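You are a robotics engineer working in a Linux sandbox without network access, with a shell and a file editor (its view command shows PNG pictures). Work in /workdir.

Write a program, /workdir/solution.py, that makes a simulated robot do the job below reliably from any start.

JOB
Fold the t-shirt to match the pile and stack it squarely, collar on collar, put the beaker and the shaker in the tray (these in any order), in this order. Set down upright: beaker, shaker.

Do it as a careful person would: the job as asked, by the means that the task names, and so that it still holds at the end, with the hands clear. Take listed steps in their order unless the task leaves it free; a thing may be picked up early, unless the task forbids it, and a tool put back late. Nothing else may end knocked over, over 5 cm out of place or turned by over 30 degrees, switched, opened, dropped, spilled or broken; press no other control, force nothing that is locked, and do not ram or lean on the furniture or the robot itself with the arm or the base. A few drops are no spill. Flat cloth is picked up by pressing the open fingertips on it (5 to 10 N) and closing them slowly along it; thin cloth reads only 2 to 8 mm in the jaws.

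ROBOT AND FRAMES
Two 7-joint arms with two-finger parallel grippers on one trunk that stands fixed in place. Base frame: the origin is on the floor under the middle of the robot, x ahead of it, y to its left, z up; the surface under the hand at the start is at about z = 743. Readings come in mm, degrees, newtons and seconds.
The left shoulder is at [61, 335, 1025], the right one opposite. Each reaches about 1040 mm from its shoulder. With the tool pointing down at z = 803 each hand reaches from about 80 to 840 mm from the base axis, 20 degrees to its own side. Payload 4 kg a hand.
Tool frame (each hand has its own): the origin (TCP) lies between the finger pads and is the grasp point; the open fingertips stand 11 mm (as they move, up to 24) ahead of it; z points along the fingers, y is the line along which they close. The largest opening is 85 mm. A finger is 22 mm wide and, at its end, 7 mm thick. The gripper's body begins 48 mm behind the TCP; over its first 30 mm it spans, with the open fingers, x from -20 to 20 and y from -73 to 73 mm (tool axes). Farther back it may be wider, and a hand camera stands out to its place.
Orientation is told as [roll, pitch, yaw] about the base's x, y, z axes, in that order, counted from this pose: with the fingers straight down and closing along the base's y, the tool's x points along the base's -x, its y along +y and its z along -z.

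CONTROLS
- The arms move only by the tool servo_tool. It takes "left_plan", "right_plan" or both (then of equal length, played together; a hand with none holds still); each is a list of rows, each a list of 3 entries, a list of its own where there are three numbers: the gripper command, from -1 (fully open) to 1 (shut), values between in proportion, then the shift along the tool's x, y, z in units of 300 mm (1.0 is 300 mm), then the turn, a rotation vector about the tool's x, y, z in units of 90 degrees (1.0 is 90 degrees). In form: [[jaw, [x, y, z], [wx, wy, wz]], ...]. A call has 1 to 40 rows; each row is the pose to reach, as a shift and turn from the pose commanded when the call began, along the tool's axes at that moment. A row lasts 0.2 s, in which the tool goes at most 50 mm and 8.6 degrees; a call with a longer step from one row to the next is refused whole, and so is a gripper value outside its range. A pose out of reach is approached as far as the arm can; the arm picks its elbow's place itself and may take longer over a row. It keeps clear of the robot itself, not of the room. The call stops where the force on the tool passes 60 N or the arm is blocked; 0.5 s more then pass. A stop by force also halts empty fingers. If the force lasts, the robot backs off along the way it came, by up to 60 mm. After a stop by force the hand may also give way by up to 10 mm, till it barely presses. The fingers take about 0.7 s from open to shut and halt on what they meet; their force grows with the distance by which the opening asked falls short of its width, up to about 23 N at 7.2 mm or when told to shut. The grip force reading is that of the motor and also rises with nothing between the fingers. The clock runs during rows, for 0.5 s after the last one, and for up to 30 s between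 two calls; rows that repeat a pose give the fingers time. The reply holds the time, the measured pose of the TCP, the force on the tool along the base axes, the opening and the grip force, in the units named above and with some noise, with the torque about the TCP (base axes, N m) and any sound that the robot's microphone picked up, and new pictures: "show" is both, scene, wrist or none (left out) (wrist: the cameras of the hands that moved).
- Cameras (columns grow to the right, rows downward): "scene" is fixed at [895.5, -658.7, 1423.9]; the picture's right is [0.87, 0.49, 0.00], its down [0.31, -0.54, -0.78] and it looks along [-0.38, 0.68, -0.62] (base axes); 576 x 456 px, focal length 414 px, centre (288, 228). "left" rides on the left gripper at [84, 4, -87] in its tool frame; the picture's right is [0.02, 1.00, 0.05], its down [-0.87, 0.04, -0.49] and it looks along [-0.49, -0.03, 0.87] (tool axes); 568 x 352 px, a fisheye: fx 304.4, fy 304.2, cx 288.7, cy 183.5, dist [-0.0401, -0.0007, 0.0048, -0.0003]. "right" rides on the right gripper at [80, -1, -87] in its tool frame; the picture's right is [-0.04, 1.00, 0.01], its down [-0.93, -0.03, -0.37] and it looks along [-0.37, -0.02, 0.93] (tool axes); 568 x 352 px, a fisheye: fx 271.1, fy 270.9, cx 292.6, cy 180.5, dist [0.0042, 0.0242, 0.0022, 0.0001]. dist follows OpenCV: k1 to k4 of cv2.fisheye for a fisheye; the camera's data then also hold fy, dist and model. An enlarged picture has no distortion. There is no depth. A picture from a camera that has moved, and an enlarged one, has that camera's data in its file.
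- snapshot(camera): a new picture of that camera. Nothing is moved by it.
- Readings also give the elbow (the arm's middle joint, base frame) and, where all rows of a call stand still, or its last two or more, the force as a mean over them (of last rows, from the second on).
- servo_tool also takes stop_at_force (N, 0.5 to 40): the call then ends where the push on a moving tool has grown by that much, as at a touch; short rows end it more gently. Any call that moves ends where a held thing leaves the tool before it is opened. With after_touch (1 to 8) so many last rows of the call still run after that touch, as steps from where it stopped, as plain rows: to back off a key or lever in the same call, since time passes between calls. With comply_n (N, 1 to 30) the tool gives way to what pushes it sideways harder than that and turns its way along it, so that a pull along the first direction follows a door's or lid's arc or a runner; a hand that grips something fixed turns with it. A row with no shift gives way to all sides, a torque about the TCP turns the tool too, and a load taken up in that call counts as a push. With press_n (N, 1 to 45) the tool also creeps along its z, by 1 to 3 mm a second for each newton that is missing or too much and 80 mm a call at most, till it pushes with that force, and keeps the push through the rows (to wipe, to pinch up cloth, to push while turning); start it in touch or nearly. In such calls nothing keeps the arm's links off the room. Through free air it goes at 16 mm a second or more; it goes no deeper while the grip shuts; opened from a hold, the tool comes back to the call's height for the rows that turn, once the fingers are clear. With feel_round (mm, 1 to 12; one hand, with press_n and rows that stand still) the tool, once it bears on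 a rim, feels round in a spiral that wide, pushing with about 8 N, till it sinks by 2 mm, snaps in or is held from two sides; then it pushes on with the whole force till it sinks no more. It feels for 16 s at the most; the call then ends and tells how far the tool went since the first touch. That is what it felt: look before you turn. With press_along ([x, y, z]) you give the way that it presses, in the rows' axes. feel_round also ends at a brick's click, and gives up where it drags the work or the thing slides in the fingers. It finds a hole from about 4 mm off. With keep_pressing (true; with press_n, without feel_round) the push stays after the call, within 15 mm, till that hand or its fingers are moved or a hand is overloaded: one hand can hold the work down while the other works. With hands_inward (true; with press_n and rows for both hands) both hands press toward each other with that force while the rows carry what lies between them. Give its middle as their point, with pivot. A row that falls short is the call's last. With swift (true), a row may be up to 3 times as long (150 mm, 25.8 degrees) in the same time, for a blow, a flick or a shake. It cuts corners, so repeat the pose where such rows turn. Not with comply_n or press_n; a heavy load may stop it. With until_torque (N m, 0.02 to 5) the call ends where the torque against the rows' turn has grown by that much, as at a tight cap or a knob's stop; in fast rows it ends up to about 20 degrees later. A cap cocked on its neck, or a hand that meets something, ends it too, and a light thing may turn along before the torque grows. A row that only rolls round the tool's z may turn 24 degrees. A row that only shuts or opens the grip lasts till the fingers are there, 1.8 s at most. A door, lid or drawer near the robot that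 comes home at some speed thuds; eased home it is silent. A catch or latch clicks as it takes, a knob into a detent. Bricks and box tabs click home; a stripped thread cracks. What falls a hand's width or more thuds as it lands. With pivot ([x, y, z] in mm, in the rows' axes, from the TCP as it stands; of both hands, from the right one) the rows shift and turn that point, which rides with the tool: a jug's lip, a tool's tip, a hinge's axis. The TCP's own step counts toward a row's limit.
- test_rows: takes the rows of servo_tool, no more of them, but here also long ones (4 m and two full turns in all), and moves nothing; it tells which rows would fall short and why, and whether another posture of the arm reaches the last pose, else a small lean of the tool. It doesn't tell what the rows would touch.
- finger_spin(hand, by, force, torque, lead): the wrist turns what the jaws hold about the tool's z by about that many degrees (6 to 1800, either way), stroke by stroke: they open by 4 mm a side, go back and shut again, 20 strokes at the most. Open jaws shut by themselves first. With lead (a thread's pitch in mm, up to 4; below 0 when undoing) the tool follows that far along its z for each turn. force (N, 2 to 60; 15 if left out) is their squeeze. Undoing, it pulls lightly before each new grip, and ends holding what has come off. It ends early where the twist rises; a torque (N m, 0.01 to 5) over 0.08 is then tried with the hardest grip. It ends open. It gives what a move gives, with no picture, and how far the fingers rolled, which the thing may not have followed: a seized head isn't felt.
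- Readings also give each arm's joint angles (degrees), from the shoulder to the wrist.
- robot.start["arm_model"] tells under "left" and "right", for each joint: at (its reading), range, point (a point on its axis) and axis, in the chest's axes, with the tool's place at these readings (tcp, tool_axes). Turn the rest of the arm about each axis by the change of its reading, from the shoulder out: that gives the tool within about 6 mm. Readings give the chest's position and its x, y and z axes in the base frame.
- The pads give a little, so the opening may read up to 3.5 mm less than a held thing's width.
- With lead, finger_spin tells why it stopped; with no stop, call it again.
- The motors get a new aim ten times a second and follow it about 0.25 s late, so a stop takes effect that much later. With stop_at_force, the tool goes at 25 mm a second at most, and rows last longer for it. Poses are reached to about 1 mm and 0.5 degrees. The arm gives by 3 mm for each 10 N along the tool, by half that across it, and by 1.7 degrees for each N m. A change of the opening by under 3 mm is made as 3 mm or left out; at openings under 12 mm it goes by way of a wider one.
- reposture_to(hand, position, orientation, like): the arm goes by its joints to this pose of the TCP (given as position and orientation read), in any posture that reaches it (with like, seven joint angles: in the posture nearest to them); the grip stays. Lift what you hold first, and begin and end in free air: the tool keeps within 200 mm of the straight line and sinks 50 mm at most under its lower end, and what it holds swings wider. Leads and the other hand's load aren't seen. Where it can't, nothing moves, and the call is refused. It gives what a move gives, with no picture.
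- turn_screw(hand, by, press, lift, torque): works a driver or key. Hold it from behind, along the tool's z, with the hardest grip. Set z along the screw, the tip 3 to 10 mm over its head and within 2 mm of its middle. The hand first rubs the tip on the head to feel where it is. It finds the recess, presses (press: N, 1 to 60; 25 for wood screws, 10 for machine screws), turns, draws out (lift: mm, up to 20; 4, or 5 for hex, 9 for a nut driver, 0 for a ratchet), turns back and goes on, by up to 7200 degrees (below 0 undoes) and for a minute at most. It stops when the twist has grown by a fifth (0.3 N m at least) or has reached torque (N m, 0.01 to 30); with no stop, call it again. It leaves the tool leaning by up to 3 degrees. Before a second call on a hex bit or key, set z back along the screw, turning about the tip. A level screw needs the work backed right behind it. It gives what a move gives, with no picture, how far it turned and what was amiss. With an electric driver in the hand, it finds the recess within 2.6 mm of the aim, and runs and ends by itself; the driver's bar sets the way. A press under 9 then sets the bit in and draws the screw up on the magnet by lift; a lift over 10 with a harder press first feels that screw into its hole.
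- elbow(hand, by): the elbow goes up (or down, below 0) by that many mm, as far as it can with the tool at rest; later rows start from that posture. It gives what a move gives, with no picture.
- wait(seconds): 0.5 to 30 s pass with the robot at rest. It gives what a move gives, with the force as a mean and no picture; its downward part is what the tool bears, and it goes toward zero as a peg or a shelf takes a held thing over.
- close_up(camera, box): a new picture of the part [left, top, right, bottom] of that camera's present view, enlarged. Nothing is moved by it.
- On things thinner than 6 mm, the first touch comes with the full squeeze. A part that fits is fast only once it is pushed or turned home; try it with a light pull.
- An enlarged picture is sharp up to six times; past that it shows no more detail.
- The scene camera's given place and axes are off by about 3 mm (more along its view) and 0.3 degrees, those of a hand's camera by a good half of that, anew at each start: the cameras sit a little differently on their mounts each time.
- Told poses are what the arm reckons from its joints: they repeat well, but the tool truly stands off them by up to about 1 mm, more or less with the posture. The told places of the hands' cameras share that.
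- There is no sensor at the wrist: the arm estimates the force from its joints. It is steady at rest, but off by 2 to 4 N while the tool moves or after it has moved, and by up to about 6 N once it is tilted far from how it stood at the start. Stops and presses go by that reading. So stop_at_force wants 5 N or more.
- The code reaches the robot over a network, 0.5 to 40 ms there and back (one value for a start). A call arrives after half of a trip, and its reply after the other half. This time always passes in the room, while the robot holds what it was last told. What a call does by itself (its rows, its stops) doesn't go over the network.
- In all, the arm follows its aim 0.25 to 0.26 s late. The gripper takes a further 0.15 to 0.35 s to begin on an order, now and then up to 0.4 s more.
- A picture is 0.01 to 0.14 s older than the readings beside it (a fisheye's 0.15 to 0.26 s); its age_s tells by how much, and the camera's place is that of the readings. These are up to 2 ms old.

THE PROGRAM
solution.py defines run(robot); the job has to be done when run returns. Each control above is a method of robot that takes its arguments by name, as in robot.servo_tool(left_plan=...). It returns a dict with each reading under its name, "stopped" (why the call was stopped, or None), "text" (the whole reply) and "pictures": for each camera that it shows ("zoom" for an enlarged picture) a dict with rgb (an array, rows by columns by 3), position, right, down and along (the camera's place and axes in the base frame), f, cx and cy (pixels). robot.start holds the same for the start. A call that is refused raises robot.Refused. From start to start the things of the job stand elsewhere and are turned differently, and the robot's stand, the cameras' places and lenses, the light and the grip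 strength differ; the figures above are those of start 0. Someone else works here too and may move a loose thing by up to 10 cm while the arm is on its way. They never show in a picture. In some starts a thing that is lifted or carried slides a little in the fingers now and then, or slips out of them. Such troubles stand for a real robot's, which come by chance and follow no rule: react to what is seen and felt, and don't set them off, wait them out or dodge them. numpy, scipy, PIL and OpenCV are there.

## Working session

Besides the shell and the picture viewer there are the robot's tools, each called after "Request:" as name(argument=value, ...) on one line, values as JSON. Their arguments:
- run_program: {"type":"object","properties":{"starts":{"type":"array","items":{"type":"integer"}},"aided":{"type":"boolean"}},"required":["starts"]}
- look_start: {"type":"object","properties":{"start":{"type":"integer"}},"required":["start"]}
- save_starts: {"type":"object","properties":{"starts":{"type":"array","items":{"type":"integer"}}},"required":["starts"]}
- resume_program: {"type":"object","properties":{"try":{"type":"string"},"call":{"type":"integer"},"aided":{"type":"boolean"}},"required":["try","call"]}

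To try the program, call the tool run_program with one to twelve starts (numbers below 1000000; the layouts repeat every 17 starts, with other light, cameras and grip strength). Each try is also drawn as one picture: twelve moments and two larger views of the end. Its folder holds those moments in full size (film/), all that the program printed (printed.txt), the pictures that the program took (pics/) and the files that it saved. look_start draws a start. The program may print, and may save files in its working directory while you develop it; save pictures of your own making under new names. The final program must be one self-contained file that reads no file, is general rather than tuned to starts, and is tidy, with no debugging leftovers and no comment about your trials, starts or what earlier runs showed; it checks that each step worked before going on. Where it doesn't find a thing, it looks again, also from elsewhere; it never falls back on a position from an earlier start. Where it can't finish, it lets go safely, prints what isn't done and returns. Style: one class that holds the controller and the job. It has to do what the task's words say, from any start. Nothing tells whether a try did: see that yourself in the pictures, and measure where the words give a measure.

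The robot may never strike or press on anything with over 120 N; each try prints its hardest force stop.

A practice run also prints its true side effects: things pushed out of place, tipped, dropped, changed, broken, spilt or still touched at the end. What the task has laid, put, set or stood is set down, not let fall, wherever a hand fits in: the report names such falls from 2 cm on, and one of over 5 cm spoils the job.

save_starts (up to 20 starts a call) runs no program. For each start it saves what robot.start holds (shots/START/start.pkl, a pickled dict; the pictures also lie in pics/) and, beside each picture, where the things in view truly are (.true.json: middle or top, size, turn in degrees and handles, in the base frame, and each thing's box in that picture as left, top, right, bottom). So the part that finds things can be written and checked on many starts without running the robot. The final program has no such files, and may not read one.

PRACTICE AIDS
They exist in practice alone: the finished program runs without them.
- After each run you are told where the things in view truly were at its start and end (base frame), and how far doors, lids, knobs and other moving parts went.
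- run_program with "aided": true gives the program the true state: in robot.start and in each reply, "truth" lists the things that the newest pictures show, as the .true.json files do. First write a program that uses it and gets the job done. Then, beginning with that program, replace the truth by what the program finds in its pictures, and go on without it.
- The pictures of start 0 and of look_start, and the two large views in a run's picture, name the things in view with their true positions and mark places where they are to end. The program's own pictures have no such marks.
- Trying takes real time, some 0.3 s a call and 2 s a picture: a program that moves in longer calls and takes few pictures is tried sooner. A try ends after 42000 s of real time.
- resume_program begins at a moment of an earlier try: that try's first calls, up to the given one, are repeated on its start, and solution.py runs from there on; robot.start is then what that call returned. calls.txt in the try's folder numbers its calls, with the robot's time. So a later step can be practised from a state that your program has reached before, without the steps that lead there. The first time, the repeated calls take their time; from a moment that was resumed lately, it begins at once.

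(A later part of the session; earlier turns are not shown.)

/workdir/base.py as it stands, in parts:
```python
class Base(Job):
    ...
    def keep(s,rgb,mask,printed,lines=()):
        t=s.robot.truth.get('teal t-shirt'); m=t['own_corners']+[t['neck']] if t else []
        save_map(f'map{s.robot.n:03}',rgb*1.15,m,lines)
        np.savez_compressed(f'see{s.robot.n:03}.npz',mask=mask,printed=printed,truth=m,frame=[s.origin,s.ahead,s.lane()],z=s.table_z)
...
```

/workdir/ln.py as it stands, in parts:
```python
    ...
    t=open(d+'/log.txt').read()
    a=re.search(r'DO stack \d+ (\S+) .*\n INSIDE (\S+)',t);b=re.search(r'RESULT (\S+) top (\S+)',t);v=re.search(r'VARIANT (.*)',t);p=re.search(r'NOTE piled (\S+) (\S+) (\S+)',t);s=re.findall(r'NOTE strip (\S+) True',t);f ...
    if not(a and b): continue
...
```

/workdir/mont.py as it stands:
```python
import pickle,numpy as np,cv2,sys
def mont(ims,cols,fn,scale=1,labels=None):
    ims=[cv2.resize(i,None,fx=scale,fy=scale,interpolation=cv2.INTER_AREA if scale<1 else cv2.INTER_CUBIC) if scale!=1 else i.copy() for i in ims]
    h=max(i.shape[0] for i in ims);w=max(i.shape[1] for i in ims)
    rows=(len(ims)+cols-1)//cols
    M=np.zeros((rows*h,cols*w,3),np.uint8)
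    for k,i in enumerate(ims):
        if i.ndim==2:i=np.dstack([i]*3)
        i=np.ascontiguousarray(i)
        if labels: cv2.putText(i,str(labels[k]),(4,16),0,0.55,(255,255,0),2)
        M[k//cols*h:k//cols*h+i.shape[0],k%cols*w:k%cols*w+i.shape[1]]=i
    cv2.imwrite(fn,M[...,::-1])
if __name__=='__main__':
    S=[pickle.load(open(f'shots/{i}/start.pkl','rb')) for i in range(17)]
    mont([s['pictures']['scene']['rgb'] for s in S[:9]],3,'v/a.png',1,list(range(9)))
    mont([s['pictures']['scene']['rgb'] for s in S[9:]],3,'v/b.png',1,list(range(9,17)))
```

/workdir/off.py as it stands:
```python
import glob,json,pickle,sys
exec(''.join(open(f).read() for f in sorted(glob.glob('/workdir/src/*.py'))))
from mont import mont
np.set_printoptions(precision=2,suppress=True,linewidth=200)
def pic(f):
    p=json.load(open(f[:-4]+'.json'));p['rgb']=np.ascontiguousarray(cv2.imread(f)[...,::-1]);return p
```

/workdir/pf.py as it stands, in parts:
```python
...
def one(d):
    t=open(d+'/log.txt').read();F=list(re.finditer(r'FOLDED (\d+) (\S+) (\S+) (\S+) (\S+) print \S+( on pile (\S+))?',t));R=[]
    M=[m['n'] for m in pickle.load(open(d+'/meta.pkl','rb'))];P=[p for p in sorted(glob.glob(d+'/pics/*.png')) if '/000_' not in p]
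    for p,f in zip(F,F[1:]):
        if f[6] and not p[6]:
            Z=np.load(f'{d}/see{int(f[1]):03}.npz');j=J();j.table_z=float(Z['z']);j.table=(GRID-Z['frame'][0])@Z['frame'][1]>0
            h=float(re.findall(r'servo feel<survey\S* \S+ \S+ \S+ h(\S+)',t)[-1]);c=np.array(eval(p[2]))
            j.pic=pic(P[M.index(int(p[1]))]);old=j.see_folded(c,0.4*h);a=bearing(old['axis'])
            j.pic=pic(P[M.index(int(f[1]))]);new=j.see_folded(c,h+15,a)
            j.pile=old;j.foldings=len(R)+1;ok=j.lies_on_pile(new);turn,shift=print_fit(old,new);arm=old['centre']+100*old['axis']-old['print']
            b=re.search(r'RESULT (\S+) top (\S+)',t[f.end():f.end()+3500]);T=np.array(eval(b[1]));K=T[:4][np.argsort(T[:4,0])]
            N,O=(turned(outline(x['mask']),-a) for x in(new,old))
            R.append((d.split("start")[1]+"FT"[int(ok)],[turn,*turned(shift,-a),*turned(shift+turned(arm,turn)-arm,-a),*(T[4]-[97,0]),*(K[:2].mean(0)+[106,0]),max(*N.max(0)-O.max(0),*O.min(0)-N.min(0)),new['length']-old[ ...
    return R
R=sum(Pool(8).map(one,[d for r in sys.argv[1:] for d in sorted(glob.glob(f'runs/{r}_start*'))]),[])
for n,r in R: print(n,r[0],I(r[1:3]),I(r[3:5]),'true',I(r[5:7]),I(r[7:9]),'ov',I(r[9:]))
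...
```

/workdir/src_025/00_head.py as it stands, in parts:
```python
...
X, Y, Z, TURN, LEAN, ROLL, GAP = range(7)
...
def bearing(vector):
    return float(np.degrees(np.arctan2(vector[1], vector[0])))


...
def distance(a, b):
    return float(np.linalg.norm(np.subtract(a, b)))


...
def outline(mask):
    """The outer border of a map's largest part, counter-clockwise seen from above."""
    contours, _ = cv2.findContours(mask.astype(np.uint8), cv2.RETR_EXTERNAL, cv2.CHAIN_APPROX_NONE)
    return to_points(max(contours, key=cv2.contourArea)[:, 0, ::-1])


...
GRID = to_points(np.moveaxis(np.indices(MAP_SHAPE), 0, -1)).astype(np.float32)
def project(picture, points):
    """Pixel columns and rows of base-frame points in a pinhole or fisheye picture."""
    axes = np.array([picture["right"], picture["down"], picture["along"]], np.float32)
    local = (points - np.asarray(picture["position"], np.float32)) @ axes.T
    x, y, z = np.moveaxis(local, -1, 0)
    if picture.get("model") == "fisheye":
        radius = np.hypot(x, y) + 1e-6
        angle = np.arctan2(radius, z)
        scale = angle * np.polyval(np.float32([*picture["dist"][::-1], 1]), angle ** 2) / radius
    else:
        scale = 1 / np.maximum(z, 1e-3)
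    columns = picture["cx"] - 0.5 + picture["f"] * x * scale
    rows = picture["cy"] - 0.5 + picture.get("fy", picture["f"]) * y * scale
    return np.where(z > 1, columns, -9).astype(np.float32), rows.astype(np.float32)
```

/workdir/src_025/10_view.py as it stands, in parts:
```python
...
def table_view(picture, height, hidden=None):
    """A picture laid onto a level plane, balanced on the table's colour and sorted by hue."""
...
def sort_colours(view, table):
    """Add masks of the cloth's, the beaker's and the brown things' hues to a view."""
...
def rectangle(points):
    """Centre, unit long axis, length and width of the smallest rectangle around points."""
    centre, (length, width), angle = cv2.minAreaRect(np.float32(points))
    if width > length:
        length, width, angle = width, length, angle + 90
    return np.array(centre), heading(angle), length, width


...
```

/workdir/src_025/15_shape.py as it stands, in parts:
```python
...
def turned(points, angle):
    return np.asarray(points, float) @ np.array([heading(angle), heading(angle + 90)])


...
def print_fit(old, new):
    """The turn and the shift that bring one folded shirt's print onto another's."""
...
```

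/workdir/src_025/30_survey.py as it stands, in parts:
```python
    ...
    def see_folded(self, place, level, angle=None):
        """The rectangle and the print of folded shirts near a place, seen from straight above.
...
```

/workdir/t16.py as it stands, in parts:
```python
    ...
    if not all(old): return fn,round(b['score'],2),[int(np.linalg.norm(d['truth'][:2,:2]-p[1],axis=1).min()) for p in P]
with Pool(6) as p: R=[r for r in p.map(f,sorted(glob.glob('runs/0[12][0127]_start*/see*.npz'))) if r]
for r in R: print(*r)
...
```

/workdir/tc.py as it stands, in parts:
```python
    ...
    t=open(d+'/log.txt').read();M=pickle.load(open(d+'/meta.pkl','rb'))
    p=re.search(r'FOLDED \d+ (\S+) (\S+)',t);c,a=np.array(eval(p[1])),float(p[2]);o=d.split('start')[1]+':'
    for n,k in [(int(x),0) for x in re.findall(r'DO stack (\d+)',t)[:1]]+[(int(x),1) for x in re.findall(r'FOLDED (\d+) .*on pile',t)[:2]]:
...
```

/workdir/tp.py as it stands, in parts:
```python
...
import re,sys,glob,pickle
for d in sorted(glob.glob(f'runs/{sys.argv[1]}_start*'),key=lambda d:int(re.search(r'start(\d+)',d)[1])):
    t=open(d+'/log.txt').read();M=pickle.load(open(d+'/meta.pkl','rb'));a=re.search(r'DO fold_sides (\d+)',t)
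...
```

```bash
cd /workdir && python - <<'E'
import pickle,json,glob,numpy as np,re
for n in (7,9):
  J=json.load(open(sorted(glob.glob(f'shots/{n}/pics/*scene*.true.json'))[0]))
  for k,v in J.items():
    if isinstance(v,list):
        for t in v:
            if 'folded' in str(t): print(t)
    else: print(k,str(v)[:400])
E
cat > tr.py <<'E'
# true geometry of accepted stacks + visual pile in true pile frame
from off import *
import re
I=lambda v:str(np.rint(v).astype(int).tolist()).replace(' ','')
A=[]
for r in sys.argv[1:]:
  for d in sorted(glob.glob(f'runs/{r}_start*')):
    t=open(d+'/log.txt').read();M=pickle.load(open(d+'/meta.pkl','rb'))
    for m in re.finditer(r'FOLDED (\d+) .*on pile.*\n(?:.*\n){1,30}?RESULT (\S+)',t):
        s=[x['shirt'] for x in M if x['n']==int(m[1])][0];R=np.array(eval(m[2]),float);P=np.array(s['corners']+[s['neck']])[:,:2]
        L=eval(re.findall(r'DO stack \d+ (\S+)',t[:m.start()])[-1])[0];S=eval(re.findall(r'NOTE strip (\S+)',t[:m.start()])[-1])[0]
        a=bearing(R[4]-R[:4].mean(0))-bearing(P[4]-P[:4].mean(0));f=lambda p:turned(np.array(p)[...,:2]-P.mean(0),a)+R.mean(0)
        K=R[:4][np.argsort(R[:4,0])];A.append([S,L,R[4,0],K[2:,0].mean(),K[:2,0].mean(),R[4,0]-K[:2,0].mean(),f(s['centre'])[0],f(s['own_corners'][:2])[:,0].mean()])
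        print(d.split('start')[1],I(A[-1]),end=' ')
A=np.array(A);print('\nstrip L neck shoulder fold n2f centre hem',I(A.mean(0)),I(A.std(0)),np.polyfit(A[:,1],A[:,5],1))
E
python tr.py 022 023 024
```

```text
time_s 0.0
{'name': 'folded teal t-shirt', 'centre': [477.0, -355.0, 776.0], 'size': [189.0, 229.0, 21.0], 'yaw': -78.0, 'tilt': 0, 'foot_top_z': [766.0, 786.0], 'box': [139, 310, 282, 412]}
{'name': 'folded teal t-shirt', 'centre': [488.0, -346.0, 755.0], 'size': [189.0, 229.0, 21.0], 'yaw': -81.0, 'tilt': 0, 'foot_top_z': [742.0, 767.0], 'box': [149, 327, 286, 418]}
time_s 0.0
{'name': 'folded teal t-shirt', 'centre': [572.0, -479.0, 762.0], 'size': [189.0, 229.0, 21.0], 'yaw': -78.0, 'tilt': 0, 'foot_top_z': [752.0, 773.0], 'box': [150, 270, 258, 365]}
{'name': 'folded teal t-shirt', 'centre': [582.0, -474.0, 741.0], 'size': [189.0, 229.0, 21.0], 'yaw': -80.0, 'tilt': 0, 'foot_top_z': [729.0, 753.0], 'box': [206, 301, 262, 368]}
23 [444,234,97,95,-97,194,-6,88] 24 [449,234,81,109,-88,168,-3,102] 26 [439,235,101,98,-92,194,2,96] 27 [446,237,83,75,-108,192,-20,67] 30 [442,230,90,100,-90,180,-2,93] 31 [442,233,78,84,-112,190,-20,80] 32 [435,230,81,98,-103,184,-7,91] 33 [442,237,98,93,-100,198,-6,86] 34 [439,242,102,88,-100,202,-8,74] 35 [448,244,94,86,-105,199,-12,81] 36 [445,244,82,84,-102,184,-16,74] 36 [447,235,92,92,-96,188,-8,87] 37 [447,240,93,92,-104,196,-10,85] 38 [444,239,80,83,-104,184,-15,71] 39 [440,242,81,93,-94,175,-8,57] 40 [445,240,96,89,-109,205,-11,85] 41 [438,250,87,78,-112,199,-18,71] 42 [447,236,87,88,-101,188,-10,74] 43 [445,247,92,94,-98,190,-6,81] 44 [442,241,90,87,-104,194,-12,86] 46 [450,247,93,96,-98,192,-6,76] 47 [439,231,76,87,-90,166,-19,44] 48 [448,249,92,88,-109,201,-13,63] 49 [445,238,62,78,-103,165,-26,32] 49 [437,234,84,90,-102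,186,-15,79] 50 [448,242,91,88,-106,197,-14,79] 51 [432,231,104,102,-88,192,7,93] 51 [445,234,104,102,-94,198,-1,86] 53 [444,240,100,102,-94,194,-2,84] 54 [444,242,84,88,-115,199,-20,71] 55 [446,232,90,86,-92,182,-6,90] 56 [447,240,70,85,-109,179,-19,73] 57 [448,237,86,96,-104,190,-10,85] 58 [439,248,102,102,-97,199,-3,74] 
strip L neck shoulder fold n2f centre hem [443,239,89,91,-101,189,-10,78] [4,6,10,8,7,10,7,14] [0.79 1.  ]
```

```bash
cd /workdir && for s in 47 48 49 50 51 53 54 55 58; do echo -n "$s "; grep -h "servo feel<survey" runs/024_start$s/log.txt | tail -1 | awk '{printf $7" "}'; grep -h "^FOLDED" runs/024_start$s/log.txt | head -2 | cut -d' ' -f3-5,8 | tr '\n' ' '; echo; done; python - <<'E'
from off import *
import re
d='runs/024_start58';t=open(d+'/log.txt').read();N=[int(n) for n in re.findall(r'FOLDED (\d+)',t)]
M=pickle.load(open(d+'/meta.pkl','rb'));n=[m['n'] for m in M];P=[p for p in sorted(glob.glob(d+'/pics/*.png')) if '/000_' not in p];T=[]
for k,z in ((1,778),(2,800)):
    p=pic(P[n.index(N[k])]);g=np.dstack(np.mgrid[140:-140:-0.5,125:-125:-0.5]);q=np.array([477,-355])+turned(g,12)
    c,r=project(p,np.dstack([q,np.full(q.shape[:2],z)]).astype(np.float32));o=cv2.remap(p['rgb'],c,r,cv2.INTER_CUBIC)[...,::-1].copy()
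    cv2.rectangle(o,(61,51),(439,509),(0,0,255),1);T.append(o)
cv2.imwrite('v/a.png',np.hstack(T))
E
```

```text
47 h40.8 [390,-325] 1.2 [230,188] [9,3] [389,-324] 1.2 [227,189] [10,3] 
48 h38.5 [537,-348] 18.5 [229,190] [11,3] [537,-348] 18.3 [229,190] [11,3] 
49 h38.6 [536,-274] 4.3 [229,189] [11,3] [536,-274] 4.3 [229,189] [12,3] 
50 h38.2 [424,-433] 8.3 [230,189] [11,3] [424,-433] 8.2 [230,189] [11,4] 
51 h36.9 [482,-285] 5.7 [231,190] [10,3] [481,-285] 5.7 [230,190] [11,4] 
53 h39.2 [422,-380] -9.3 [230,190] [11,4] [422,-380] -9.3 [230,191] [11,4] 
54 h37.4 [437,-470] 1.1 [232,190] [10,2] [437,-471] 0.9 [231,192] [10,3] 
55 h37.3 [345,-491] -12.4 [230,190] [10,2] [345,-491] -12.6 [230,190] [11,2] 
58 h37.8 [476,-355] 12.3 [229,189] [11,3] [477,-355] 12.3 [229,189] [11,4] 
```

View /workdir/v/a.png

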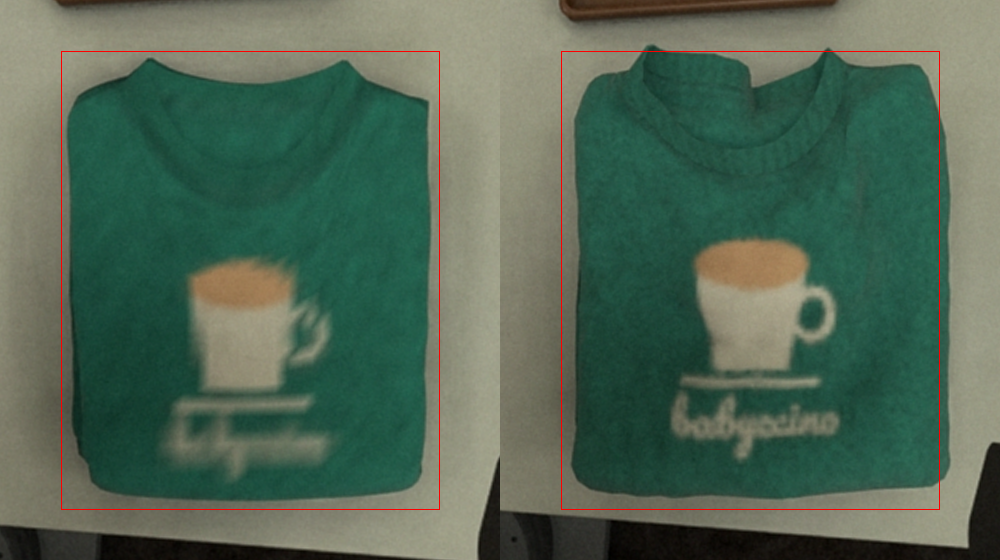

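```bash
cd /workdir && cat > uv.py <<'E'
# uv.py RUN: unaided runs: every look at the stack at true scale with the pile's box (+25 mm), and the measures
from off import *
import re
from multiprocessing import Pool
I=lambda v:str(np.rint(v).astype(int).tolist()).replace(' ','')
class J(Job):
    def __init__(s): pass
    def travel(s,**k): pass
    def overhead(s,*a): pass
    def look(s,h,p,r,level): return sort_colours(table_view(s.pic,s.table_z+level),s.table)
PILE={}
for d in glob.glob('runs/02[234]_start*'):
    t=open(d+'/log.txt').read();m=re.search(r'FOLDED \d+ (\S+) (\S+)',t);Z=np.load(sorted(glob.glob(d+'/see*.npz'))[0])
    PILE[int(d.split('start')[1])%17]=np.array(eval(m[1])),float(m[2]),float(Z['z']),Z['frame']
def one(d):
    n=int(d.split('start')[1]);c,a,z,fr=PILE[n%17];j=J();j.table_z=z;j.table=(GRID-fr[0])@fr[1]>0;h=38;R=[]
    P=[f for f in sorted(glob.glob(d+'/pics/*zoom.json')) for p in [json.load(open(f))['position']] if distance(p[:2],c)<45 and 370<p[2]-z<450][1:]
    seen=[]
    for f in P:
        j.pic=pic(f[:-4]+'png');seen.append(j.pic)
    for k,(p,q) in enumerate(zip(seen[len(seen)%2::2],seen[len(seen)%2+1::2])):
        j.pic=p;j.pile=old=j.see_folded(c,0.4*h);a=bearing(old['axis']);j.pic=q;new=j.see_folded(c,h+15,a);turn,shift=print_fit(old,new)
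        N=turned(outline(new['mask'])-old['centre'],-a);e=[*(N.max(0)-[114.5,94.5]),*(-N.min(0)-[114.5,94.5])]
        g=np.dstack(np.mgrid[145:-145:-0.9,125:-125:-0.9]);x=old['centre']+turned(g,a)
        o=cv2.remap(q['rgb'],*project(q,np.dstack([x,np.full(x.shape[:2],z+h+17)]).astype(np.float32)),cv2.INTER_CUBIC)[...,::-1].astype(float)
        o=np.ascontiguousarray(np.clip(o*255/np.percentile(o,93,axis=(0,1)),0,255).astype(np.uint8));cv2.rectangle(o,(34,34),(244,288),(0,0,255),1);last=q is seen[-1]
        cv2.putText(o,f'{n}'+('' if last else ' redone'),(3,20),0,0.7,(0,0,255),2)
        R.append((last,o,f"{n}{' ' if last else 'x'} size{I([new['length'],new['width']])} edges{I(e)} fill{100*new['fill']:.0f} turn{turn} print{I(turned(shift,-a))} pilemove{distance(old['centre'],c):.0f}"))
    return R
R=sorted(sum(Pool(8).map(one,sorted(glob.glob(f'runs/{sys.argv[1]}_start*'))),[]),key=lambda r:not r[0])
for r in R: print(r[2])
T=[r[1] for r in R];T+=[T[0]*0]*(-len(T)%6)
cv2.imwrite('v/a.png',np.vstack([np.hstack(T[i:i+6]) for i in range(0,len(T),6)]))
E
python uv.py 025
```

```text
59  size[228,194] edges[-5,-7,4,13] fill91 turn2 print[2,-10] pilemove3
60  size[225,193] edges[-8,1,3,4] fill92 turn0 print[4,-4] pilemove4
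61  size[232,195] edges[-11,1,12,12] fill91 turn3 print[-3,-8] pilemove2
62  size[217,191] edges[-1,1,-7,1] fill93 turn0 print[9,8] pilemove2
63  size[226,202] edges[-10,11,11,10] fill91 turn-4 print[-9,3] pilemove4
64  size[220,196] edges[-4,5,-3,5] fill95 turn0 print[11,0] pilemove2
65  size[235,189] edges[-10,-6,13,10] fill92 turn1 print[-7,-4] pilemove2
66  size[216,186] edges[-8,-3,-5,8] fill93 turn0 print[1,-8] pilemove4
67  size[220,198] edges[-11,2,2,7] fill93 turn0 print[0,-7] pilemove1
68  size[221,193] edges[5,12,-5,3] fill95 turn-7 print[15,7] pilemove2
69  size[220,195] edges[-12,-2,3,9] fill93 turn-3 print[-3,-2] pilemove4
70  size[228,197] edges[4,12,5,5] fill92 turn-4 print[8,5] pilemove2
59x size[212,194] edges[-5,1,-9,10] fill94 turn-7 print[12,-15] pilemove3
60x size[225,196] edges[-11,7,5,5] fill90 turn-7 print[-14,-1] pilemove5
63x size[227,202] edges[-8,18,10,11] fill92 turn-10 print[-3,15] pilemove4
63x size[241,220] edges[-10,26,23,13] fill85 turn-14 print[-12,8] pilemove4
65x size[234,215] edges[-11,16,15,9] fill90 turn-2 print[-6,4] pilemove2
66x size[222,211] edges[-11,7,4,13] fill89 turn2 print[5,-11] pilemove4
```

View /workdir/v/a.png

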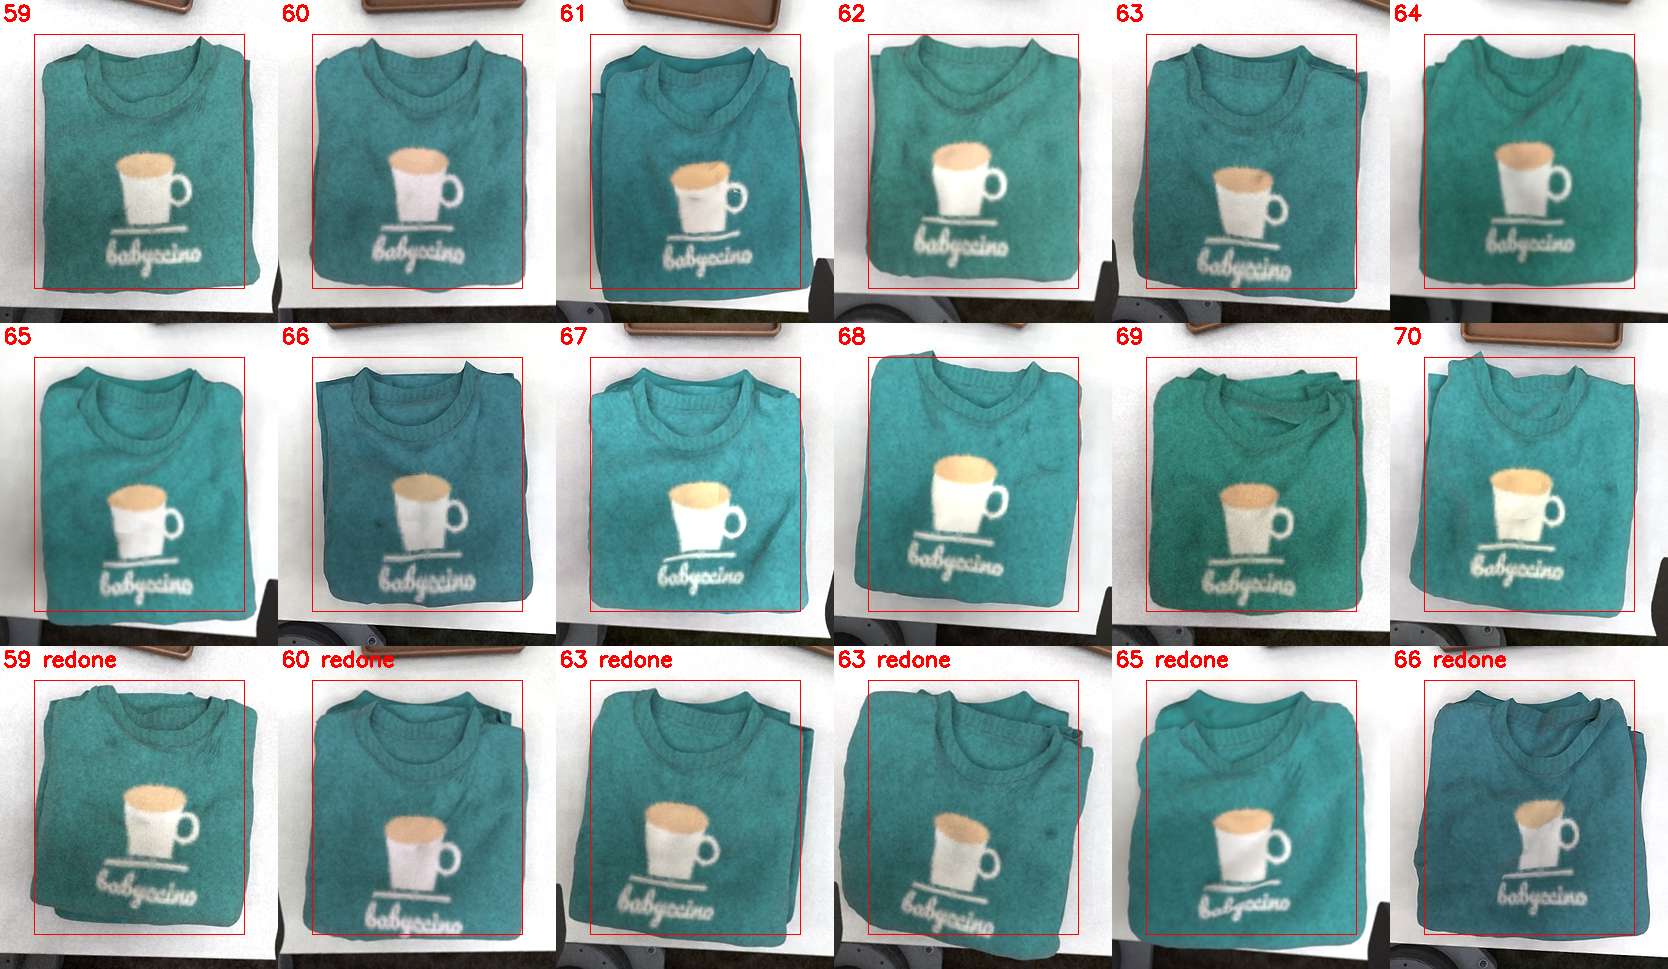

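```bash
cd /workdir && md5sum solution.py && wc -l solution.py && python -c "import ast;t=ast.parse(open('solution.py').read());print([ (type(n).__name__,getattr(n,'name','')) for n in t.body if isinstance(n,(ast.ClassDef,ast.FunctionDef))])" && grep -nE "open\(|imwrite|imread|truth|pickle|np\.(save|load)|DEBUG|debug" solution.py; grep -nE "^(import|from) " solution.py; grep -niE "#.*(trial|run [0-9]|start [0-9]|earlier run)" solution.py; ls; ls -d */025* 2>/dev/null | head -20
```

```text
4130f04273e63ee1d008570fa1aecf2a  solution.py
1659 solution.py
[('ClassDef', 'Trouble'), ('FunctionDef', 'unit'), ('FunctionDef', 'heading'), ('FunctionDef', 'bearing'), ('FunctionDef', 'left_of'), ('FunctionDef', 'wrap'), ('FunctionDef', 'distance'), ('FunctionDef', 'pose'), ('FunctionDef', 'changed'), ('FunctionDef', 'tool_axes'), ('FunctionDef', 'spins'), ('FunctionDef', 'to_cells'), ('FunctionDef', 'to_points'), ('FunctionDef', 'sample'), ('FunctionDef', 'disc'), ('FunctionDef', 'morph'), ('FunctionDef', 'blobs'), ('FunctionDef', 'outline'), ('FunctionDef', 'middle'), ('FunctionDef', 'project'), ('FunctionDef', 'box_corners'), ('FunctionDef', 'gripper_boxes'), ('FunctionDef', 'table_view'), ('FunctionDef', 'sort_colours'), ('FunctionDef', 'filled'), ('FunctionDef', 'hull'), ('FunctionDef', 'clearance_map'), ('FunctionDef', 'rectangle'), ('FunctionDef', 'raised'), ('FunctionDef', 'resample'), ('FunctionDef', 'subdivided'), ('FunctionDef', 'ring'), ('FunctionDef', 'turned'), ('FunctionDef', 'mirrored'), ('FunctionDef', 'shirt_guesses'), ('FunctionDef', 'settle_guess'), ('FunctionDef', 'match_shirt'), ('FunctionDef', 'edge_point'), ('FunctionDef', 'squared'), ('FunctionDef', 'print_fit'), ('ClassDef', 'Job'), ('FunctionDef', 'run')]
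8:from itertools import permutations, product
10:import cv2
11:import numpy as np
12:from scipy import ndimage
13:from scipy.sparse import coo_matrix
14:from scipy.sparse.csgraph import dijkstra
15:from scipy.spatial import cKDTree
16:from scipy.spatial.distance import cdist
17:from scipy.spatial.transform import Rotation
al.py
base.py
build.py
cr.py
dbg.py
e1.py
e2.py
e3.py
e4.py
e5.py
e6.py
e7.py
e8.py
e9.py
ed.py
fl.py
fs.py
geo.py
gs.py
lg.sh
ln.py
log.txt
m.py
mm.py
mont.py
mt.py
mz.py
off.py
ov.py
p.py
p1.py
p2.py
p3.py
p4.py
p5.py
par.sh
pc.py
pf.py
pics
pz.py
runs
s2.py
shots
sk.py
sm.sh
sn.py
solution.py
sp.py
src
src_014
src_015
src_017
src_020
src_021
src_022
src_023
src_025
ss.py
st.py
start0
sv.sh
t1.py
t10.py
t11.py
t12.py
t13.py
t14.py
t15.py
t16.py
t2.py
t3.py
t4.py
t5.py
t6.py
t7.py
t8.py
t9.py
tc.py
tl.sh
tp.py
tr.py
uv.py
v
runs/025_start59
runs/025_start60
runs/025_start61
runs/025_start62
runs/025_start63
runs/025_start64
runs/025_start65
runs/025_start66
runs/025_start67
runs/025_start68
runs/025_start69
runs/025_start70
```

```bash
cd /workdir && cat uv.py
```

```text
# uv.py RUN: unaided runs: every look at the stack at true scale with the pile's box (+25 mm), and the measures
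from off import *
import re
from multiprocessing import Pool
I=lambda v:str(np.rint(v).astype(int).tolist()).replace(' ','')
class J(Job):
    def __init__(s): pass
    def travel(s,**k): pass
    def overhead(s,*a): pass
    def look(s,h,p,r,level): return sort_colours(table_view(s.pic,s.table_z+level),s.table)
PILE={}
for d in glob.glob('runs/02[234]_start*'):
    t=open(d+'/log.txt').read();m=re.search(r'FOLDED \d+ (\S+) (\S+)',t);Z=np.load(sorted(glob.glob(d+'/see*.npz'))[0])
    PILE[int(d.split('start')[1])%17]=np.array(eval(m[1])),float(m[2]),float(Z['z']),Z['frame']
def one(d):
    n=int(d.split('start')[1]);c,a,z,fr=PILE[n%17];j=J();j.table_z=z;j.table=(GRID-fr[0])@fr[1]>0;h=38;R=[]
    P=[f for f in sorted(glob.glob(d+'/pics/*zoom.json')) for p in [json.load(open(f))['position']] if distance(p[:2],c)<45 and 370<p[2]-z<450][1:]
    seen=[]
    for f in P:
        j.pic=pic(f[:-4]+'png');seen.append(j.pic)
    for k,(p,q) in enumerate(zip(seen[len(seen)%2::2],seen[len(seen)%2+1::2])):
        j.pic=p;j.pile=old=j.see_folded(c,0.4*h);a=bearing(old['axis']);j.pic=q;new=j.see_folded(c,h+15,a);turn,shift=print_fit(old,new)
        N=turned(outline(new['mask'])-old['centre'],-a);e=[*(N.max(0)-[114.5,94.5]),*(-N.min(0)-[114.5,94.5])]
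        g=np.dstack(np.mgrid[145:-145:-0.9,125:-125:-0.9]);x=old['centre']+turned(g,a)
        o=cv2.remap(q['rgb'],*project(q,np.dstack([x,np.full(x.shape[:2],z+h+17)]).astype(np.float32)),cv2.INTER_CUBIC)[...,::-1].astype(float)
        o=np.ascontiguousarray(np.clip(o*255/np.percentile(o,93,axis=(0,1)),0,255).astype(np.uint8));cv2.rectangle(o,(34,34),(244,288),(0,0,255),1);last=q is seen[-1]
        cv2.putText(o,f'{n}'+('' if last else ' redone'),(3,20),0,0.7,(0,0,255),2)
        R.append((last,o,f"{n}{' ' if last else 'x'} size{I([new['length'],new['width']])} edges{I(e)} fill{100*new['fill']:.0f} turn{turn} print{I(turned(shift,-a))} pilemove{distance(old['centre'],c):.0f}"))
    return R
R=sorted(sum(Pool(8).map(one,sorted(glob.glob(f'runs/{sys.argv[1]}_start*'))),[]),key=lambda r:not r[0])
for r in R: print(r[2])
T=[r[1] for r in R];T+=[T[0]*0]*(-len(T)%6)
cv2.imwrite('v/a.png',np.vstack([np.hstack(T[i:i+6]) for i in range(0,len(T),6)]))
```

```bash
cd /workdir && ls runs/025_start62 && cat runs/025_start62/printed.txt && wc -l runs/025_start62/calls.txt && head -5 runs/025_start62/calls.txt | cut -c1-250; ls runs/025_start62/film; ls runs/025_start62/pics | grep png | tr '\n' ' '; ls runs | grep 025; for d in runs/025_start*/; do echo "== $d"; cat $d/printed.txt | cut -c1-200; done
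```

```text
calls.txt
film
film.png
pics
printed.txt
solution.py
Trying again: the shaker did not get to its place.
Done: folding the t-shirt and stacking it squarely on the pile.
Done: standing the beaker and the shaker in the tray.
303 runs/025_start62/calls.txt
1 6.8 s reposture_to
2 14.7 s reposture_to
3 15.4 s servo_tool
4 16.5 s wait
5 16.5 s snapshot
00_0s.png
01_27s.png
02_50s.png
03_75s.png
04_107s.png
05_138s.png
06_187s.png
07_238s.png
08_301s.png
09_378s.png
10_480s.png
11_582s.png
000_left.png 000_right.png 000_scene.png 007_left.png 008_right.png 016_left.png 017_right.png 020_left.png 021_right.png 029_zoom.png 034_zoom.png 039_zoom.png 042_zoom.png 061_zoom.png 065_zoom.png 084_left.png 085_right.png 091_zoom.png 094_zoom.png 098_zoom.png 101_zoom.png 104_zoom.png 108_zoom.png 111_zoom.png 124_left.png 125_right.png 129_zoom.png 134_zoom.png 138_zoom.png 143_zoom.png 161_left.png 162_right.png 165_zoom.png 166_zoom.png 177_zoom.png 195_zoom.png 196_zoom.png 209_zoom.png 210_zoom.png 223_zoom.png 224_zoom.png 236_zoom.png 237_zoom.png 250_zoom.png 251_zoom.png 264_zoom.png 265_zoom.png 270_zoom.png 283_zoom.png 286_zoom.png 291_zoom.png 295_zoom.png 302_zoom.png 311_zoom.png 314_zoom.png 317_zoom.png 321_zoom.png 324_zoom.png 332_zoom.png 340_zoom.png 343_zoom.png 346_zoom.png 025_start59
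025_start60
025_start61
025_start62
025_start63
025_start64
025_start65
025_start66
025_start67
025_start68
025_start69
025_start70
== runs/025_start59/
Trying again: the shirt does not lie squarely on the pile.
Done: folding the t-shirt and stacking it squarely on the pile.
Done: standing the beaker and the shaker in the tray.
== runs/025_start60/
Trying again: the shirt does not lie squarely on the pile.
Done: folding the t-shirt and stacking it squarely on the pile.
Done: standing the beaker and the shaker in the tray.
== runs/025_start61/
Done: folding the t-shirt and stacking it squarely on the pile.
Done: standing the beaker and the shaker in the tray.
== runs/025_start62/
Trying again: the shaker did not get to its place.
Done: folding the t-shirt and stacking it squarely on the pile.
Done: standing the beaker and the shaker in the tray.
== runs/025_start63/
Trying again: the shirt does not lie squarely on the pile.
Trying again: the shirt does not lie squarely on the pile.
Done: folding the t-shirt and stacking it squarely on the pile.
Done: standing the beaker and the shaker in the tray.
== runs/025_start64/
Done: folding the t-shirt and stacking it squarely on the pile.
Done: standing the beaker and the shaker in the tray.
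== runs/025_start65/
Trying again: the shirt does not lie squarely on the pile.
Done: folding the t-shirt and stacking it squarely on the pile.
Done: standing the beaker and the shaker in the tray.
== runs/025_start66/
Trying again: the shirt does not lie squarely on the pile.
Done: folding the t-shirt and stacking it squarely on the pile.
Done: standing the beaker and the shaker in the tray.
== runs/025_start67/
Done: folding the t-shirt and stacking it squarely on the pile.
Done: standing the beaker and the shaker in the tray.
== runs/025_start68/
Done: folding the t-shirt and stacking it squarely on the pile.
Done: standing the beaker and the shaker in the tray.
== runs/025_start69/
Done: folding the t-shirt and stacking it squarely on the pile.
Done: standing the beaker and the shaker in the tray.
== runs/025_start70/
Done: folding the t-shirt and stacking it squarely on the pile.
Done: standing the beaker and the shaker in the tray.
```

```bash
cd /workdir && sed -n 18,75p runs/025_start62/calls.txt | cut -c1-200; grep -n "did not get to its place" solution.py; cmp solution.py runs/025_start62/solution.py && echo same; cat m.py; cd runs/025_start62; python ../../m.py 2>/dev/null; cd /workdir; python m.py 3 0.8 runs/025_start62/pics/0{39,42,61,65}_zoom.png runs/025_start62/film/0{2,3}_*.png
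```

```text
18 33.0 s servo_tool
19 34.0 s wait
20 38.4 s servo_tool
21 41.0 s servo_tool
22 42.1 s wait
23 42.1 s close_up
24 42.9 s servo_tool
25 44.8 s servo_tool
26 45.8 s wait
27 45.8 s close_up
28 48.2 s servo_tool
29 49.8 s servo_tool
30 50.9 s wait
31 50.9 s close_up
32 53.1 s servo_tool
33 54.1 s wait
34 54.1 s close_up
35 57.8 s servo_tool
36 60.9 s servo_tool
37 61.6 s servo_tool
38 63.0 s servo_tool
39 69.7 s servo_tool
40 70.7 s wait
41 75.5 s servo_tool
42 77.0 s servo_tool
43 78.0 s wait
44 79.9 s servo_tool
45 81.9 s servo_tool
46 85.2 s servo_tool
47 86.2 s wait
48 86.2 s close_up
49 89.0 s servo_tool
50 90.0 s wait
51 90.0 s close_up
52 93.7 s servo_tool
53 96.8 s servo_tool
54 97.6 s servo_tool
55 98.9 s servo_tool
56 107.4 s servo_tool
57 110.3 s servo_tool
58 111.4 s wait
59 116.1 s servo_tool
60 118.0 s servo_tool
61 119.1 s wait
62 121.1 s servo_tool
63 123.2 s servo_tool
64 126.1 s reposture_to
65 127.2 s wait
66 127.2 s snapshot
67 127.3 s snapshot
68 128.2 s servo_tool
69 128.9 s servo_tool
70 130.6 s servo_tool
71 131.7 s wait
72 131.7 s close_up
73 133.5 s servo_tool
74 134.5 s wait
75 134.5 s close_up
1067:            raise Trouble(f"the {name} did not get to its place")
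same
import sys,cv2,glob
from mont import mont
# m.py cols scale files...
cols,scale=int(sys.argv[1]),float(sys.argv[2]);f=sys.argv[3:]
mont([cv2.imread(x)[...,::-1] for x in f],cols,'v/a.png',scale,[x.replace('runs/','').replace('start','').replace('/pics','').rsplit('.',1)[0] for x in f])
```

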